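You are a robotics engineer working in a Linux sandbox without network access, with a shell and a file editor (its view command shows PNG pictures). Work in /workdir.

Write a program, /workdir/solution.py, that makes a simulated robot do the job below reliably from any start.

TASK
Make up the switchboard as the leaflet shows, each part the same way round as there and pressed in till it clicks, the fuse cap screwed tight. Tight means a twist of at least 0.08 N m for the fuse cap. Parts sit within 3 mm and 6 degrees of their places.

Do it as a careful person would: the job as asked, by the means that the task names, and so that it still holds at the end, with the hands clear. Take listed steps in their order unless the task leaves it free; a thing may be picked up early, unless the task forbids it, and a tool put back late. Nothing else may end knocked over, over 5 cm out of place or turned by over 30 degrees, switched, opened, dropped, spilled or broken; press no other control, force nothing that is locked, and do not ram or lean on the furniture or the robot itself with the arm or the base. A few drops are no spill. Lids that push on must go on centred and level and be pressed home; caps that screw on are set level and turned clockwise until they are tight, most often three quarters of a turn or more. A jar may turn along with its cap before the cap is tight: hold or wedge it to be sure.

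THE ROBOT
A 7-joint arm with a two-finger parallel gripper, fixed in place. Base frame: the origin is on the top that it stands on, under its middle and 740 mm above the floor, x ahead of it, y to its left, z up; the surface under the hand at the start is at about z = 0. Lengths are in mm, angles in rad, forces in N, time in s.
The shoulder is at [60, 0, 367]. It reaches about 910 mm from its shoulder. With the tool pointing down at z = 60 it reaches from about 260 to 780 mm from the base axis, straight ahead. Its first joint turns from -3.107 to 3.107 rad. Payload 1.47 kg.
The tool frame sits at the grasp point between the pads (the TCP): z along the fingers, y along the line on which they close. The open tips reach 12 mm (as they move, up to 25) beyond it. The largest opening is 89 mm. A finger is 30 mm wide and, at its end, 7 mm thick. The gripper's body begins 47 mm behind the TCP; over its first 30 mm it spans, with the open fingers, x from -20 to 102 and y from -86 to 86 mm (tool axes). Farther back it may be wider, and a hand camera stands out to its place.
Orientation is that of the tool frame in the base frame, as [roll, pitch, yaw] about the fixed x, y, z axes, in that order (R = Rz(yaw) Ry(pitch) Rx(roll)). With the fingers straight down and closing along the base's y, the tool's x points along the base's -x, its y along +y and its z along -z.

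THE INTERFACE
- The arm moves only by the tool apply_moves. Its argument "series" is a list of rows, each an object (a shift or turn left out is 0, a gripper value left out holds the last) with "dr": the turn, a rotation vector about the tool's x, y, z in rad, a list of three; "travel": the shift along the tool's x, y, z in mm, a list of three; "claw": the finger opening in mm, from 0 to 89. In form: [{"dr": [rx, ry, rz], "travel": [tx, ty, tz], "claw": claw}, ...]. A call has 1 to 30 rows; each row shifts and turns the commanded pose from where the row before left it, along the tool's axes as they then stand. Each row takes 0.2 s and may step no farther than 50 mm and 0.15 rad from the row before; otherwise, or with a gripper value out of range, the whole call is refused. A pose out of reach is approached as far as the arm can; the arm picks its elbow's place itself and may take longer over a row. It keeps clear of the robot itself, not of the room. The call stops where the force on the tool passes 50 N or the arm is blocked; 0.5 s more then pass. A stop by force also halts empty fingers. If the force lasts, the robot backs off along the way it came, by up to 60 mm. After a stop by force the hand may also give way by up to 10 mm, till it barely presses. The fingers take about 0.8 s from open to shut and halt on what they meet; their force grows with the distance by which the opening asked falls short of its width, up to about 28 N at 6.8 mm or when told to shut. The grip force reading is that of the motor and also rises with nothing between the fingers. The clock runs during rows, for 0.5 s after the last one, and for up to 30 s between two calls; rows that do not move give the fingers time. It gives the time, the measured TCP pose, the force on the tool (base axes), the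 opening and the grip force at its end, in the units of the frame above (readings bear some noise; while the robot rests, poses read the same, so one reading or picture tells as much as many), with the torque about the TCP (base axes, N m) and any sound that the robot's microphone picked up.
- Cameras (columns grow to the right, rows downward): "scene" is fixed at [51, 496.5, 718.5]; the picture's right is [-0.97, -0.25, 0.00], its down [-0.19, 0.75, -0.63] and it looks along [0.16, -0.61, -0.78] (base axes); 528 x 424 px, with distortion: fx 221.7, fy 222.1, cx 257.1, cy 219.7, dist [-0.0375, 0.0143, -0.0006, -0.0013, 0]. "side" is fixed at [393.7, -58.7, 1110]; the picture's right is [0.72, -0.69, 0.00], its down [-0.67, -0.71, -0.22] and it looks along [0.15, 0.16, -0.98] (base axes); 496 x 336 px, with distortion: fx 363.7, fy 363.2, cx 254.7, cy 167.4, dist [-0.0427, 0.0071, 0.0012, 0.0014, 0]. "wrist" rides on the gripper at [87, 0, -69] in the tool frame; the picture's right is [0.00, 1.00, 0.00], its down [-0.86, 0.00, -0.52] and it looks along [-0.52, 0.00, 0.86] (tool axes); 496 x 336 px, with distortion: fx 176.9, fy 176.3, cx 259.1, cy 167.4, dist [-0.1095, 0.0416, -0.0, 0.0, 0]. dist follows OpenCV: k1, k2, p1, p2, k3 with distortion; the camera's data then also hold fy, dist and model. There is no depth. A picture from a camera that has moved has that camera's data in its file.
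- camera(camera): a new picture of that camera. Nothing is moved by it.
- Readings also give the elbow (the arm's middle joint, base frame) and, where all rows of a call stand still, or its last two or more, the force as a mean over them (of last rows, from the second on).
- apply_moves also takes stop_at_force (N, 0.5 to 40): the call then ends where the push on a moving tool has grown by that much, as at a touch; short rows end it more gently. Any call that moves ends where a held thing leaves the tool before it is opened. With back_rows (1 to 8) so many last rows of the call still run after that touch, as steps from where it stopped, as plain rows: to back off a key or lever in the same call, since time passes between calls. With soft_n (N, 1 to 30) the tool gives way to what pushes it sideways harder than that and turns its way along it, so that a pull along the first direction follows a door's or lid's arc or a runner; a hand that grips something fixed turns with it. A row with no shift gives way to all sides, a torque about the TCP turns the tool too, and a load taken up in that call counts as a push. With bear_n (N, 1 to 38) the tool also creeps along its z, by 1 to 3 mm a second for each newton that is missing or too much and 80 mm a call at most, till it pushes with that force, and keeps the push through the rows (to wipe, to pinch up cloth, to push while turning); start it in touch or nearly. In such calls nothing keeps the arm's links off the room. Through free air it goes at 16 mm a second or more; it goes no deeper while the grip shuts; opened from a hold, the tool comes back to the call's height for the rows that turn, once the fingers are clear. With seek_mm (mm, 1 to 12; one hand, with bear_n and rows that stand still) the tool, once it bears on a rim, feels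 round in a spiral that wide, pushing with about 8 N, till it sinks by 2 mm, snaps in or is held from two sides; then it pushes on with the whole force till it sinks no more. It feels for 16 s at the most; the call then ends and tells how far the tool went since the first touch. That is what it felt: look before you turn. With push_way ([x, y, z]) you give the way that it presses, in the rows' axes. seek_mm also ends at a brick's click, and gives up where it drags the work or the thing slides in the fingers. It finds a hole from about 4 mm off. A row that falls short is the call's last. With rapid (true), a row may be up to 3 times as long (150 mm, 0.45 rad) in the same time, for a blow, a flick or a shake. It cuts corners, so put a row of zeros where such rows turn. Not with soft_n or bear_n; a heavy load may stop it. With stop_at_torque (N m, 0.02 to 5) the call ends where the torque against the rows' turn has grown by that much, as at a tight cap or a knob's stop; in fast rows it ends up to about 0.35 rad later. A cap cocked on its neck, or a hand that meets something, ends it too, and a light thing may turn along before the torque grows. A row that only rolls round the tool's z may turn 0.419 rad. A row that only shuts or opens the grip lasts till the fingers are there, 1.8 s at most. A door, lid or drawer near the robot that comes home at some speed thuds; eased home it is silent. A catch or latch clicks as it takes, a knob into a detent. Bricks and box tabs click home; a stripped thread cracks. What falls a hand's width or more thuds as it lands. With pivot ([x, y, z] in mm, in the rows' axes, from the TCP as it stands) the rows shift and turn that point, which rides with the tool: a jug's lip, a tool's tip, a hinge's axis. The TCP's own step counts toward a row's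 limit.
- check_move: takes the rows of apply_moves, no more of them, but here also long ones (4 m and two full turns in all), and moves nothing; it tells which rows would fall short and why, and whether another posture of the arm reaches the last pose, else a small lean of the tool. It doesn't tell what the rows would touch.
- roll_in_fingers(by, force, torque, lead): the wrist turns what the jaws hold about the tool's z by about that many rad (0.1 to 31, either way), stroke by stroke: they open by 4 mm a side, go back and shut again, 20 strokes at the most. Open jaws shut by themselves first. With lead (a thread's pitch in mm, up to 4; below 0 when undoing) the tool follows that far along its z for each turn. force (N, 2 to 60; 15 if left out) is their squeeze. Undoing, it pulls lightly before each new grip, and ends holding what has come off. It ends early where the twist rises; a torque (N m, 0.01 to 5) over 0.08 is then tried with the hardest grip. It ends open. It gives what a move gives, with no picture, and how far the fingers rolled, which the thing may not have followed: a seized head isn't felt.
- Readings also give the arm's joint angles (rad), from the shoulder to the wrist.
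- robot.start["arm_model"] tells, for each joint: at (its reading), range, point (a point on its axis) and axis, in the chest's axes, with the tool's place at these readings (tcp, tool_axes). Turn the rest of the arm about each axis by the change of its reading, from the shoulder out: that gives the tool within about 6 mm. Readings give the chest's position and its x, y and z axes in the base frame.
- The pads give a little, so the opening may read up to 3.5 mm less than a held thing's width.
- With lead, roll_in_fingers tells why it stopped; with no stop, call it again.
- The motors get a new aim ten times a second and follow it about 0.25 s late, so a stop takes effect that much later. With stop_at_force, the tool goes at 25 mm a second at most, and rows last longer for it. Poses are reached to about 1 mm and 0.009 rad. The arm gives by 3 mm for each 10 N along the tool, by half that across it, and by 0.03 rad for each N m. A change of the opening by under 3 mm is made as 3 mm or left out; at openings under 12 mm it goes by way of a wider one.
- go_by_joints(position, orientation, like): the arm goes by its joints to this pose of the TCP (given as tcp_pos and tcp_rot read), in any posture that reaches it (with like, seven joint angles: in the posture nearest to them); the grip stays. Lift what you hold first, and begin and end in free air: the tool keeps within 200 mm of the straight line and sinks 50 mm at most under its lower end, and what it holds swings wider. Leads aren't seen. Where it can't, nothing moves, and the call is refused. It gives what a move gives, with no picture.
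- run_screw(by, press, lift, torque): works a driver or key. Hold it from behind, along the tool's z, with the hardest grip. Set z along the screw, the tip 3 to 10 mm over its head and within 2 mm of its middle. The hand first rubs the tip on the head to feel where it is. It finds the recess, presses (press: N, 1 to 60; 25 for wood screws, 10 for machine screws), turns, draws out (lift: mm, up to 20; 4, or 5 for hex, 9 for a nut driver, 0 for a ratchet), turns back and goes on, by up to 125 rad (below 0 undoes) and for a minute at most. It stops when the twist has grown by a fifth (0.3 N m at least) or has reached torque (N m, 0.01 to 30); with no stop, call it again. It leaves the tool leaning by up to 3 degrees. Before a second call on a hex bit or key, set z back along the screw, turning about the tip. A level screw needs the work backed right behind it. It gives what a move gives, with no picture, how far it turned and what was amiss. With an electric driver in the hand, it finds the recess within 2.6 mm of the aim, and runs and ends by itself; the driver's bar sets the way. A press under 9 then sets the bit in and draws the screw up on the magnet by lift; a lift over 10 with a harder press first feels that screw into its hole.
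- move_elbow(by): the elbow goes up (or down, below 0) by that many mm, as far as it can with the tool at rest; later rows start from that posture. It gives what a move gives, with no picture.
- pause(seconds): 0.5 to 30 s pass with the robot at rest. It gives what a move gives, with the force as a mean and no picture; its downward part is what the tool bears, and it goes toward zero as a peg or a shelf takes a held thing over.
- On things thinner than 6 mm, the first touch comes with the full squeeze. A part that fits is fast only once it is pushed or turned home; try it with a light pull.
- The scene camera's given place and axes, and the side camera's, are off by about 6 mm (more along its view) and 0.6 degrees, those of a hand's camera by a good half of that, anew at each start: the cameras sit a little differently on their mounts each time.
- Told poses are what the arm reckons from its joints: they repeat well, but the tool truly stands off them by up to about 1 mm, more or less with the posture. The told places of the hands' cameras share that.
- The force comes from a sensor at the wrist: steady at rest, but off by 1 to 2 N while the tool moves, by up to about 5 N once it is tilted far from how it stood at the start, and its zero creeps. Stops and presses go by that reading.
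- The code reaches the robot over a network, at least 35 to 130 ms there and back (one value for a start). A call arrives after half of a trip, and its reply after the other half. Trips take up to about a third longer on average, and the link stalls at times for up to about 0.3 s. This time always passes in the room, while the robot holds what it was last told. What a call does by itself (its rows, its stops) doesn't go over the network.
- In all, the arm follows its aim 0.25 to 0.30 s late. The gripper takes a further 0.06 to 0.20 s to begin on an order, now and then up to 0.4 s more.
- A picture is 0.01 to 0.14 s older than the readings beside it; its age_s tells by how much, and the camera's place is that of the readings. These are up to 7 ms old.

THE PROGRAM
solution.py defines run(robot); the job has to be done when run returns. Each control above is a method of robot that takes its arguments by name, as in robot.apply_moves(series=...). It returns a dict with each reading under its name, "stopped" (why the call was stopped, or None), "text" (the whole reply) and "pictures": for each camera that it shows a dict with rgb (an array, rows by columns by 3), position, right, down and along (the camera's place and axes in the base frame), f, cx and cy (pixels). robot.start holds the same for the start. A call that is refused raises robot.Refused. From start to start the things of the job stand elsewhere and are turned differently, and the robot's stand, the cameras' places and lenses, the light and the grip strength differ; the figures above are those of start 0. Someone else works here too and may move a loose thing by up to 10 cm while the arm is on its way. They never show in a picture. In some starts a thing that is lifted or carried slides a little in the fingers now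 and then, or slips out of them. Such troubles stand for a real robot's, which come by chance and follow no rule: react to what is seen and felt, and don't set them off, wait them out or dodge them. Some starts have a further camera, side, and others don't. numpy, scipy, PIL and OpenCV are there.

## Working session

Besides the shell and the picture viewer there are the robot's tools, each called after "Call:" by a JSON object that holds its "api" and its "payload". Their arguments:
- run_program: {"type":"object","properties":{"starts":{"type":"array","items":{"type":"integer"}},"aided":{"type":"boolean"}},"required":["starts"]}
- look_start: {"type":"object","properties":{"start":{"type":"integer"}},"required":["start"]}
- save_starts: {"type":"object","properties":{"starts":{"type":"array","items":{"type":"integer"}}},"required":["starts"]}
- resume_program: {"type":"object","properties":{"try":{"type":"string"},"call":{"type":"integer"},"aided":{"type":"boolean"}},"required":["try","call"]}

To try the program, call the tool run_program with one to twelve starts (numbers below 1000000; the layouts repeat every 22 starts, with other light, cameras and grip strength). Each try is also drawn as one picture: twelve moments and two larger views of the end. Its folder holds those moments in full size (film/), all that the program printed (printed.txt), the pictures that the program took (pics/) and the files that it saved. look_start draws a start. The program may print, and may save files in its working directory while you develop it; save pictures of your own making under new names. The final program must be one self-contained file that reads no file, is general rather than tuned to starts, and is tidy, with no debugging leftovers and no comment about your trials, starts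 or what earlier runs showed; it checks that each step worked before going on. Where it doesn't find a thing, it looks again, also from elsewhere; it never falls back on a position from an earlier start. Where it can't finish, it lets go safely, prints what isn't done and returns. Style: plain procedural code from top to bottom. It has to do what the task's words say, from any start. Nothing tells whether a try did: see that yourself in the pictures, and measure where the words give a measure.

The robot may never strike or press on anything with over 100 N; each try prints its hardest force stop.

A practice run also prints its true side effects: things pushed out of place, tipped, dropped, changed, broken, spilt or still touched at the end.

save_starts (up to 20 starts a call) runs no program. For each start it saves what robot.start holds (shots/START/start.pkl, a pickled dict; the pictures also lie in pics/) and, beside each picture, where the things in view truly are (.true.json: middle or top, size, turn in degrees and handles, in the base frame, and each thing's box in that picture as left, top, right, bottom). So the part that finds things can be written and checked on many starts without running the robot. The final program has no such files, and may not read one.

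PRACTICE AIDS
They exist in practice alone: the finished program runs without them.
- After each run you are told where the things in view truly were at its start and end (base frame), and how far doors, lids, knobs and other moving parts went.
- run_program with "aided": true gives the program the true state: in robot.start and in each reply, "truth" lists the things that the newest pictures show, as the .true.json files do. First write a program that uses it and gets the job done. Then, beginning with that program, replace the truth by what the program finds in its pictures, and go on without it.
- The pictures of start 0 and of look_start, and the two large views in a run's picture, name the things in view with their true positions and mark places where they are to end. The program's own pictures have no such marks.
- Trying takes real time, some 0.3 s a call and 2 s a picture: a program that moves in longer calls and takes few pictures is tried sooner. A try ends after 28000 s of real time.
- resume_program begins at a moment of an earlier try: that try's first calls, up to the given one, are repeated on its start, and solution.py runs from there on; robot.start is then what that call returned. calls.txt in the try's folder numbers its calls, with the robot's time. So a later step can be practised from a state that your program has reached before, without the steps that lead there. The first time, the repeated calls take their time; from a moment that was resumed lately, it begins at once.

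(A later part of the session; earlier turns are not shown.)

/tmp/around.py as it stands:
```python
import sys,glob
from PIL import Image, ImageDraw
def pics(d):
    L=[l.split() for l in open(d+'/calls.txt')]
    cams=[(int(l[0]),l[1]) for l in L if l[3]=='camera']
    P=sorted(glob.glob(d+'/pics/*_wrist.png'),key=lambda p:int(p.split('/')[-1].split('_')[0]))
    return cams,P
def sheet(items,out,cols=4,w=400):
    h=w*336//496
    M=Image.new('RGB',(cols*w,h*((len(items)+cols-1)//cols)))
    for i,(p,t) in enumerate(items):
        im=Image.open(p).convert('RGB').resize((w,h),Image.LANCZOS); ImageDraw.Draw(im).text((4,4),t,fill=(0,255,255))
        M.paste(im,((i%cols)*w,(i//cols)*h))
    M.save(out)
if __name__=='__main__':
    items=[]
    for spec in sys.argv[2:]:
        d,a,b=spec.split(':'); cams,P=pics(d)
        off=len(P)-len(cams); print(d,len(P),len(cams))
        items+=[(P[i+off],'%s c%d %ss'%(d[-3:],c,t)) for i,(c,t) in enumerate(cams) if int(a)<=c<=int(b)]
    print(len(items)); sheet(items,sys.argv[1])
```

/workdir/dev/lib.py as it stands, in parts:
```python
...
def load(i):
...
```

View /tmp/a.png

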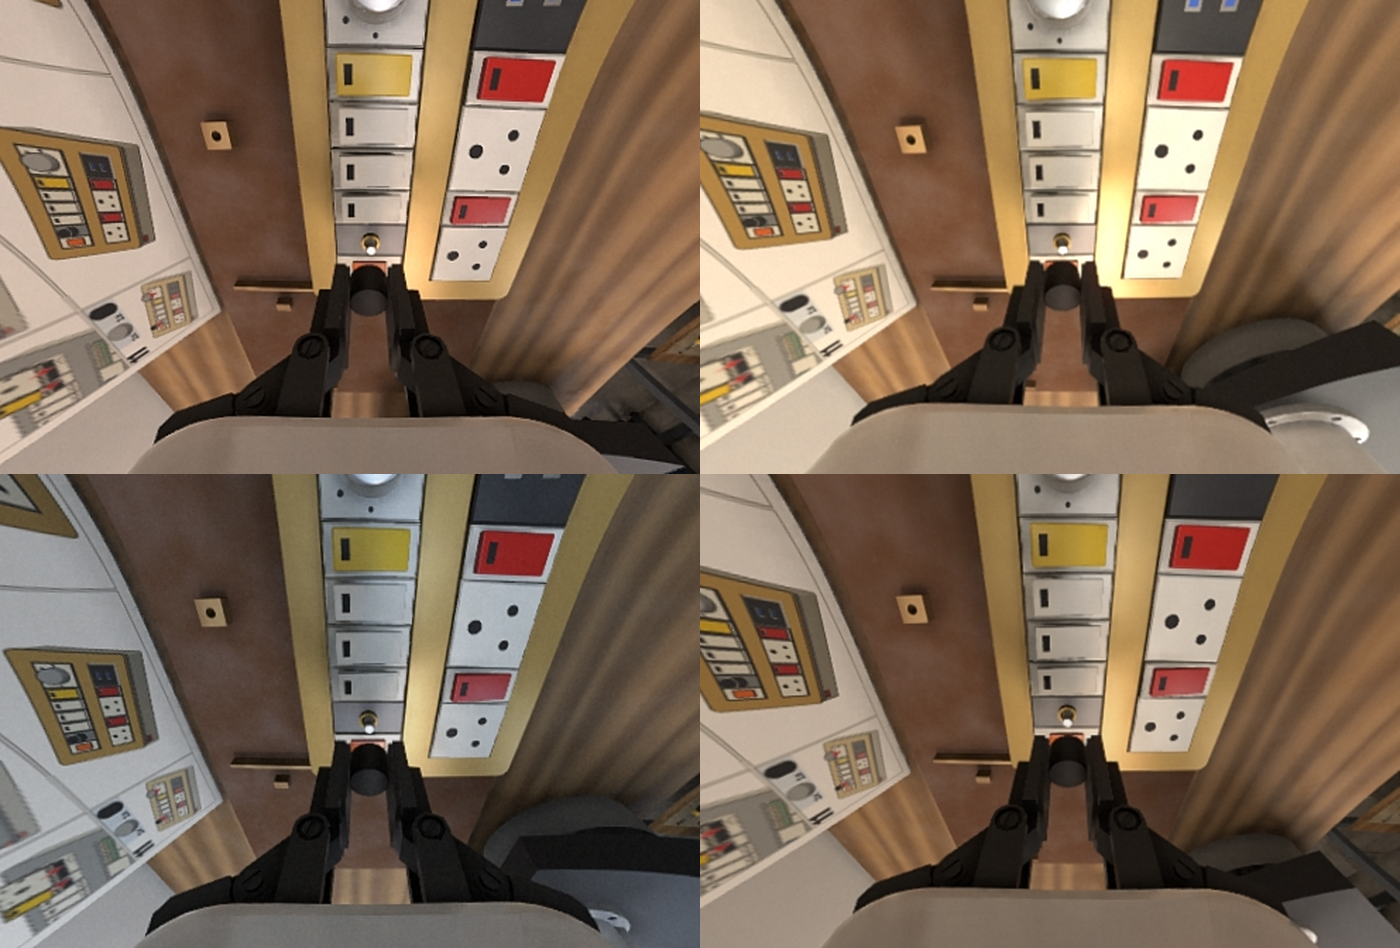

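```bash
cd /workdir && grep -n "charger" solution.py; python3 - <<'E'
import sys,json,glob
import numpy as np, cv2
sys.path.insert(0,'/tmp')
from around import pics
from PIL import Image, ImageDraw
# rectified top view of the fitted charger from the program's own pictures
cases={184:((561,180),0),194:((488,-164),-45),185:((453,-128),-45),190:((524,-198),-45)}
print(json.load(open('runs/050_start184/pics/873_wrist.json')).keys())
M=Image.new('RGB',(4*340,2*340))
for k,(n,(c,yaw)) in enumerate(cases.items()):
    d='runs/050_start%d'%n
    cams,P=pics(d)
    best=[]
    a=np.radians(yaw); ex=np.array([np.cos(a),np.sin(a),0]); ey=np.array([-np.sin(a),np.cos(a),0])
    for p in P[-28:]:
        J=json.load(open(p.replace('.png','.json')))
        pos=np.array(J['position']); R=np.array([J['right'],J['down'],J['along']])
        g=np.linspace(-30,30,340); U,V=np.meshgrid(g,-g)
        X=np.array([*c,73.])+U[...,None]*ex+V[...,None]*ey
        Y=(X-pos)@R.T
        if Y[...,2].min()<20: continue
        x,y=Y[...,0]/Y[...,2],Y[...,1]/Y[...,2]; r=x*x+y*y; D=J['dist']; s=1+D[0]*r+D[1]*r*r
        u,v=J['f']*x*s+J['cx'],J['f']*y*s+J['cy']
        if u.min()<0 or v.min()<0 or u.max()>495 or v.max()>230: continue
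        im=cv2.remap(np.array(Image.open(p).convert('RGB')),u.astype('f4'),v.astype('f4'),cv2.INTER_CUBIC)
        best.append((Y[...,2].mean(),p,im))
    best.sort(key=lambda t:t[0])
    for j,(z,p,im) in enumerate(best[:2]):
        im=Image.fromarray(im); ImageDraw.Draw(im).text((4,4),'%d %s'%(n,'as given' if k<2 else 'half-turned'),fill=(0,255,255)); M.paste(im,(k*340,j*340))
M.save('/tmp/b.png')
E
python3 /tmp/around.py /tmp/a.png runs/050_start184:660:695 runs/050_start185:748:775 runs/050_start188:620:662
```

```text
156:    'charger': module('slate', 23.25, *[piece for y in (-8, 8) for piece in (
271:    return (0, np.pi) if name in ('lamp', 'fuse holder', 'charger', 'neutral bar', 'earth bar') else (0,)
751:    count = 4 if name in ('fan regulator', 'socket', 'charger') else 2 if name.endswith(('switch', 'push')) else 1
1794:         ('socket', -70.5, -34, 43), ('socket', 0, -34, 43), ('charger', 70.5, -34, 43),
dict_keys(['position', 'right', 'down', 'along', 'f', 'cx', 'cy', 'fy', 'dist', 'model', 'age_s'])
runs/050_start184 95 94
runs/050_start185 94 93
runs/050_start188 72 71
18
```

View /tmp/b.png

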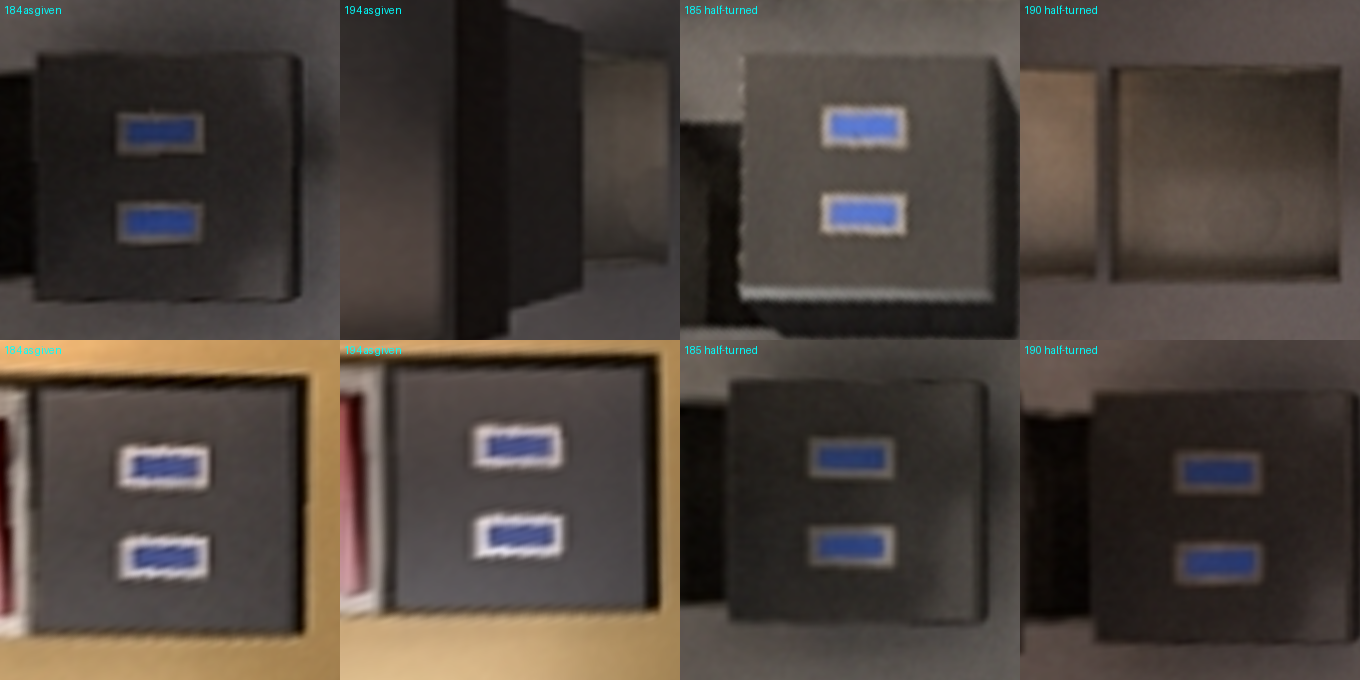

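View /tmp/a.png

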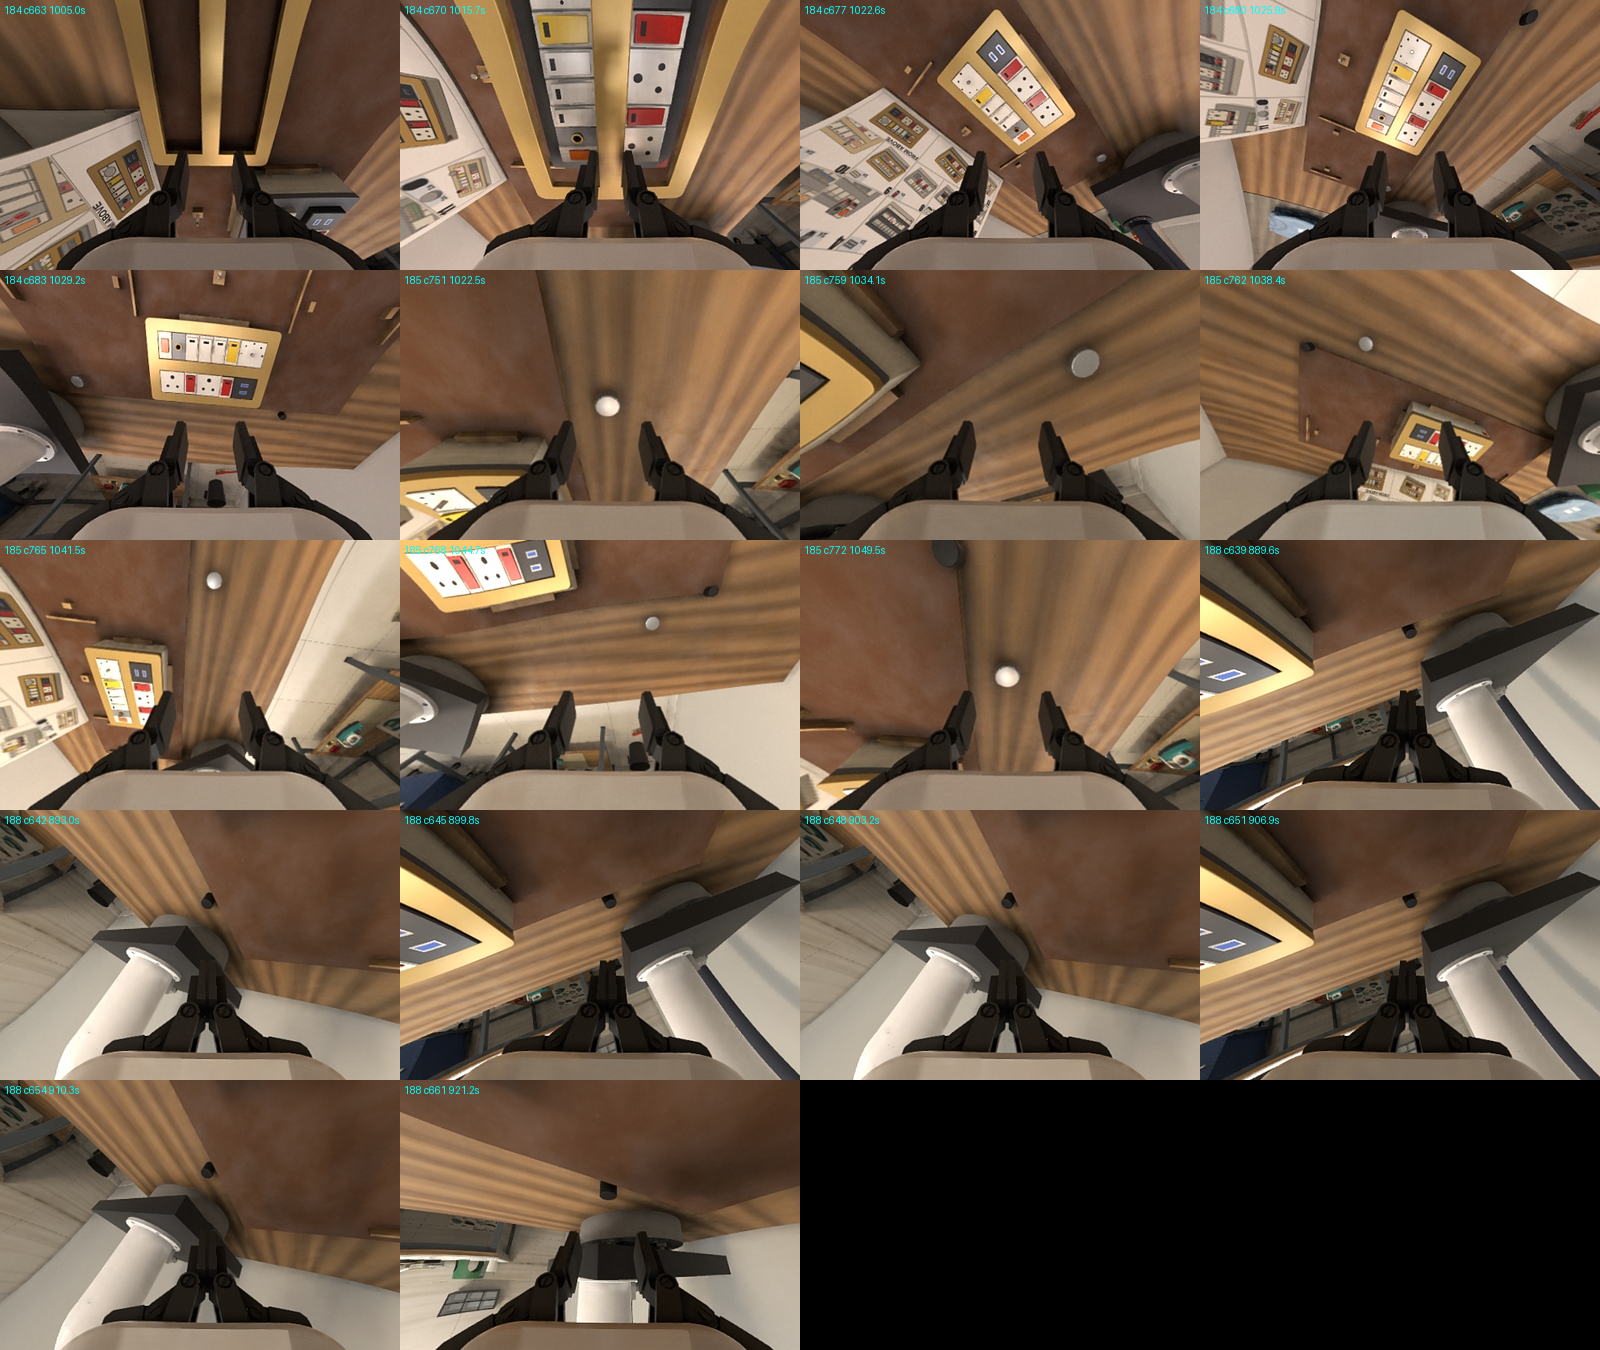

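```bash
cd /workdir && sed -n 660,740p runs/050_start184/calls.txt | awk '{printf "%s:%s:%s  ",$1,$2,substr($4,1,4)}'; echo; echo; sed -n 735,785p runs/050_start185/calls.txt | awk '{printf "%s:%s:%s  ",$1,$2,substr($4,1,4)}'; echo; grep -n "^def press_home" -A42 solution.py; grep -n "^def put_in" -A36 solution.py; python3 /tmp/around.py /tmp/a.png runs/050_start185:725:790 runs/050_start184:684:775
```

```text
660:1002.2:go_b  661:1003.9:appl  662:1004.8:appl  663:1005.0:came  664:1008.2:appl  665:1009.7:appl  666:1011.1:appl  667:1012.9:go_b  668:1014.7:go_b  669:1015.5:appl  670:1015.7:came  671:1016.9:appl  672:1017.4:appl  673:1018.8:appl  674:1019.9:appl  675:1021.6:go_b  676:1022.4:appl  677:1022.6:came  678:1024.8:go_b  679:1025.7:appl  680:1025.9:came  681:1028.1:go_b  682:1029.0:appl  683:1029.2:came  684:1034.4:go_b  685:1036.0:appl  686:1037.1:appl  687:1038.2:appl  688:1039.3:appl  689:1043.8:appl  690:1044.9:appl  691:1046.0:appl  692:1047.0:appl  693:1048.1:appl  694:1049.2:appl  695:1050.3:appl  696:1051.2:appl  697:1052.4:appl  698:1055.2:go_b  699:1057.5:go_b  700:1059.0:appl  701:1059.9:appl  702:1060.0:came  703:1063.2:appl  704:1064.7:appl  705:1066.1:appl  706:1067.5:go_b  707:1068.7:go_b  708:1069.6:appl  709:1069.7:came  710:1070.9:appl  711:1072.0:appl  712:1073.1:appl  713:1075.4:appl  714:1076.5:appl  715:1077.5:appl  716:1078.6:appl  717:1079.7:appl  718:1080.8:appl  719:1081.9:appl  720:1083.0:appl  721:1083.8:appl  722:1085.1:appl  723:1086.2:appl  724:1087.6:go_b  725:1088.9:go_b  726:1089.8:appl  727:1089.9:came  728:1093.9:go_b  729:1094.8:appl  730:1095.0:came  731:1101.2:go_b  732:1102.9:appl  733:1103.8:appl  734:1103.9:came  735:1108.0:appl  736:1109.7:appl  737:1111.2:appl  738:1112.4:go_b  739:1114.4:go_b  740:1115.5:go_b  

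735:1004.6:appl  736:1005.9:go_b  737:1008.1:go_b  738:1009.4:go_b  739:1010.2:appl  740:1010.2:came  741:1011.6:appl  742:1013.8:appl  743:1015.4:appl  744:1016.6:appl  745:1017.4:appl  746:1017.4:came  747:1018.9:go_b  748:1020.3:go_b  749:1021.7:appl  750:1022.5:appl  751:1022.5:came  752:1025.7:appl  753:1027.3:appl  754:1028.9:appl  755:1030.1:appl  756:1032.2:go_b  757:1033.2:appl  758:1034.0:appl  759:1034.1:came  760:1037.5:go_b  761:1038.3:appl  762:1038.4:came  763:1040.7:go_b  764:1041.5:appl  765:1041.5:came  766:1043.8:go_b  767:1044.6:appl  768:1044.7:came  769:1047.6:go_b  770:1048.5:appl  771:1049.4:appl  772:1049.5:came  773:1052.4:appl  774:1053.8:appl  775:1055.2:appl  776:1057.2:go_b  777:1058.3:go_b  778:1059.9:appl  779:1060.0:came  780:1061.1:appl  781:1062.0:appl  782:1063.0:appl  783:1065.2:appl  784:1066.4:appl  785:1067.4:appl  
1834:def press_home(name, seat):
1835-    """Presses a part that lies in its place, harder if need be. Tells whether it is home."""
1836-    return any(NOW['lift'] > -2.8 and thumb(name, seat, limit) for limit in ((6,) if name == 'fuse' else (26, 36)))
1837-
1838-
1839-def screw_cap():
1840-    """Turns the cap on its holder till it is tight, undoing it if it binds early. Tells whether it got tight."""
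1841-    act([{}] * 4, bear_n=4)
1842-    rolled = 0
1843-    for _ in range(5):
1844-        reply = note(NOW['robot'].roll_in_fingers(by=12, force=20, torque=.14, lead=1))
1845-        rolled += reply['fingers rolled']
1846-        if 'nothing' in (reply['stopped'] or ''):
1847-            break
1848-        if 'torque asked for' in (reply['stopped'] or ''):
1849-            if rolled > 4:
1850-                return True
1851-            note(NOW['robot'].roll_in_fingers(by=-rolled - 2, force=20, lead=-1))
1852-            rolled = 0
1853-    return False
1854-
1855-
1856-def lead_in(name, seat):
1857-    """Brings the held part into its place, as far as the fingers may go. Tells whether it is in."""
1858-    entry, floor = entry_of(name), lowest_lift(seat, NOW['grip'], NOW['width'], obstacles(NOW['held']))
1859-    for nudge in NUDGES:
1860-        goal = chain(shifted(seat, seat[1] @ (*nudge, 0)), NOW['grip'])
1861-        reach(shifted(goal, UP * (entry + 2.5)))
1862-        NOW['clicks'] = 0
1863-        met = holding() and touch_down(min(entry + 2.5 - floor, 16 if name == 'fuse cap' else 8))
1864-        if not holding():
1865-            return False
1866-        if met and lift_of(seat) > max(entry - 2.5, floor + 1.5) and entry > 5:
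1867-            act([{}] * 2, bear_n=4, seek_mm=3, push_way=list(-UP @ NOW['tool'][1]))
1868-            if lift_of(seat) > max(entry - 2.5, floor + 1.5):
1869-                slide(shifted(NOW['tool'], UP * 5))
1870-                continue
1871-        NOW['lift'] = lift_of(seat)
1872-        if name not in (*FRAMES, 'knob', 'fuse cap') and not NOW['clicks']:
1873-            press(goal[0][2] + floor, 5 if name == 'fuse' or floor > 1.5 else 24)
1874-            NOW['lift'] = NOW['depth'] - goal[0][2]
1875-        if NOW['clicks'] or NOW['lift'] < 2.5 or not name.endswith('bar'):
1876-            return True
1881:def put_in(place):
1882-    """Fits the held part at its place on the board. Tells whether it is home."""
1883-    thing = NOW['held']
1884-    name, hover = thing['name'], UP * max(entry_of(thing['name']) + 25, 80 - place[0][2])
1885-    entered = fly(joints_for(chain(shifted(chain(WORLD['board'], place), hover), NOW['grip'])))
1886-    if not check_hold():
1887-        return False
1888-    if entered:
1889-        view = snapshot()
1890-        entered = measure_grip(view) or name in (*FRAMES, 'fuse')
1891-        if name not in FRAMES:
1892-            measure_board([view])
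1893-    seat = chain(WORLD['board'], place)
1894-    if not (entered and lead_in(name, seat)):
1895-        if check_hold():
1896-            slide(shifted(NOW['tool'], hover))
1897-            set_down(placed())
1898-        return False
1899-    home = name == 'fuse cap' and screw_cap()
1900-    release(7)
1901-    slide(shifted(NOW['tool'], UP * 35))
1902-    if name != 'fuse cap':
1903-        home = (NOW['clicks'] or name == 'fuse') and NOW['lift'] < 2.5 or press_home(name, seat)
1904-    thing.update(pose=shifted(seat, UP * max(NOW['lift'], 0)), play=IN_HOLE)
1905-    if name in FRAMES and not (home and NOW['clicks']):
1906-        NOW['missed'], home = seat, False
1907-    if home:
1908-        forget(thing)
1909-    return home
1910-
1911-
1912-def lies_in(name, pose, seat):
1913-    """Whether a part lies in the mouth of its place, or deeper."""
1914-    mouth = shifted(seat, UP * np.clip((pose[0] - seat[0])[2], 0, entry_of(name) + 2))
1915-    offsets = [apart(chain(pose, placed(yaw=spin)), mouth) for spin in same_turns(name)]
1916-    most_distance, most_angle = 5 if name == 'face plate' else 2, .2 if name in ROUND else .1
1917-    return any(distance < most_distance and angle < most_angle for distance, angle in offsets)
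runs/050_start185 94 93
runs/050_start184 95 94
20
```

View /tmp/a.png

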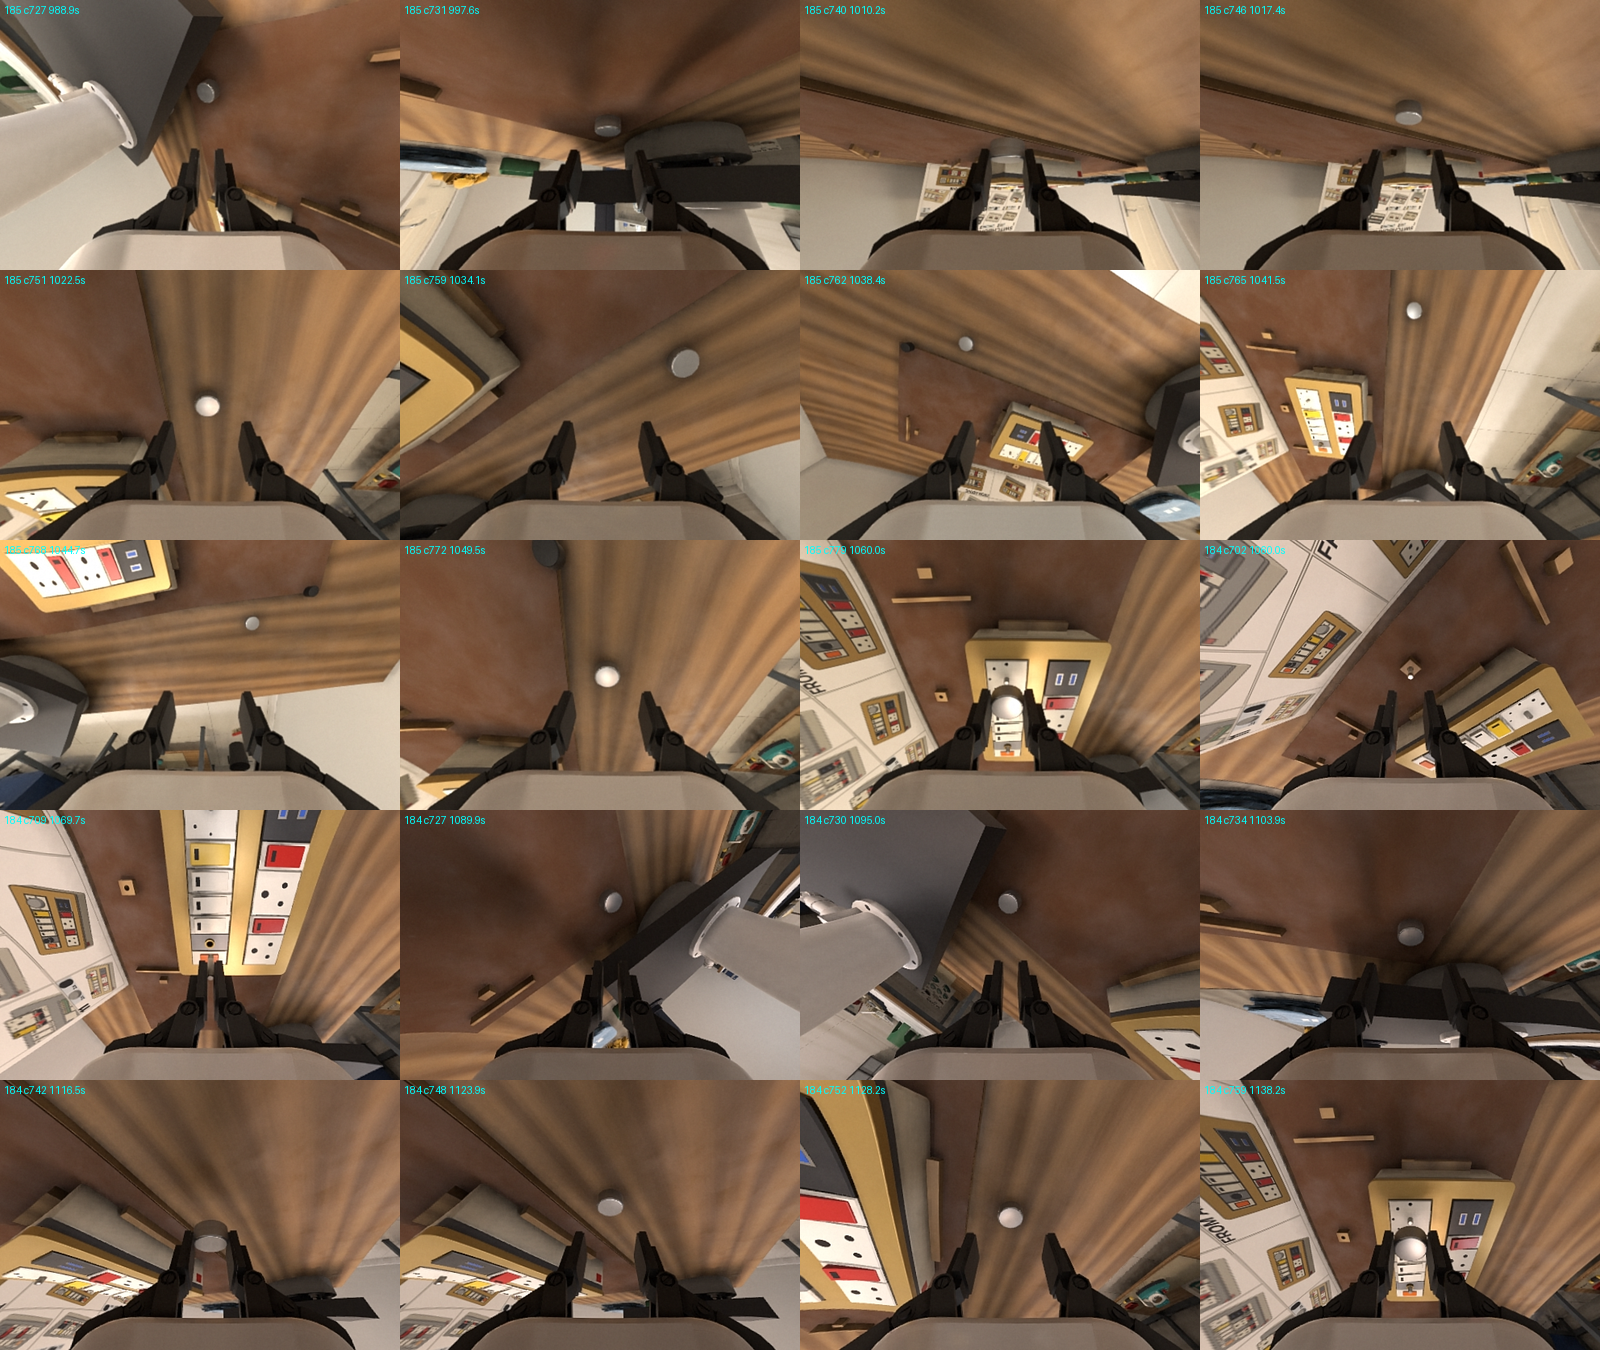

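```bash
cd /workdir && cmp solution.py runs/050_start195/solution.py && echo "solution.py is the file that ran" && cat runs/050_start*/printed.txt | sort | uniq -c
```

```text
solution.py is the file that ran
     12 The switchboard is made up.
```

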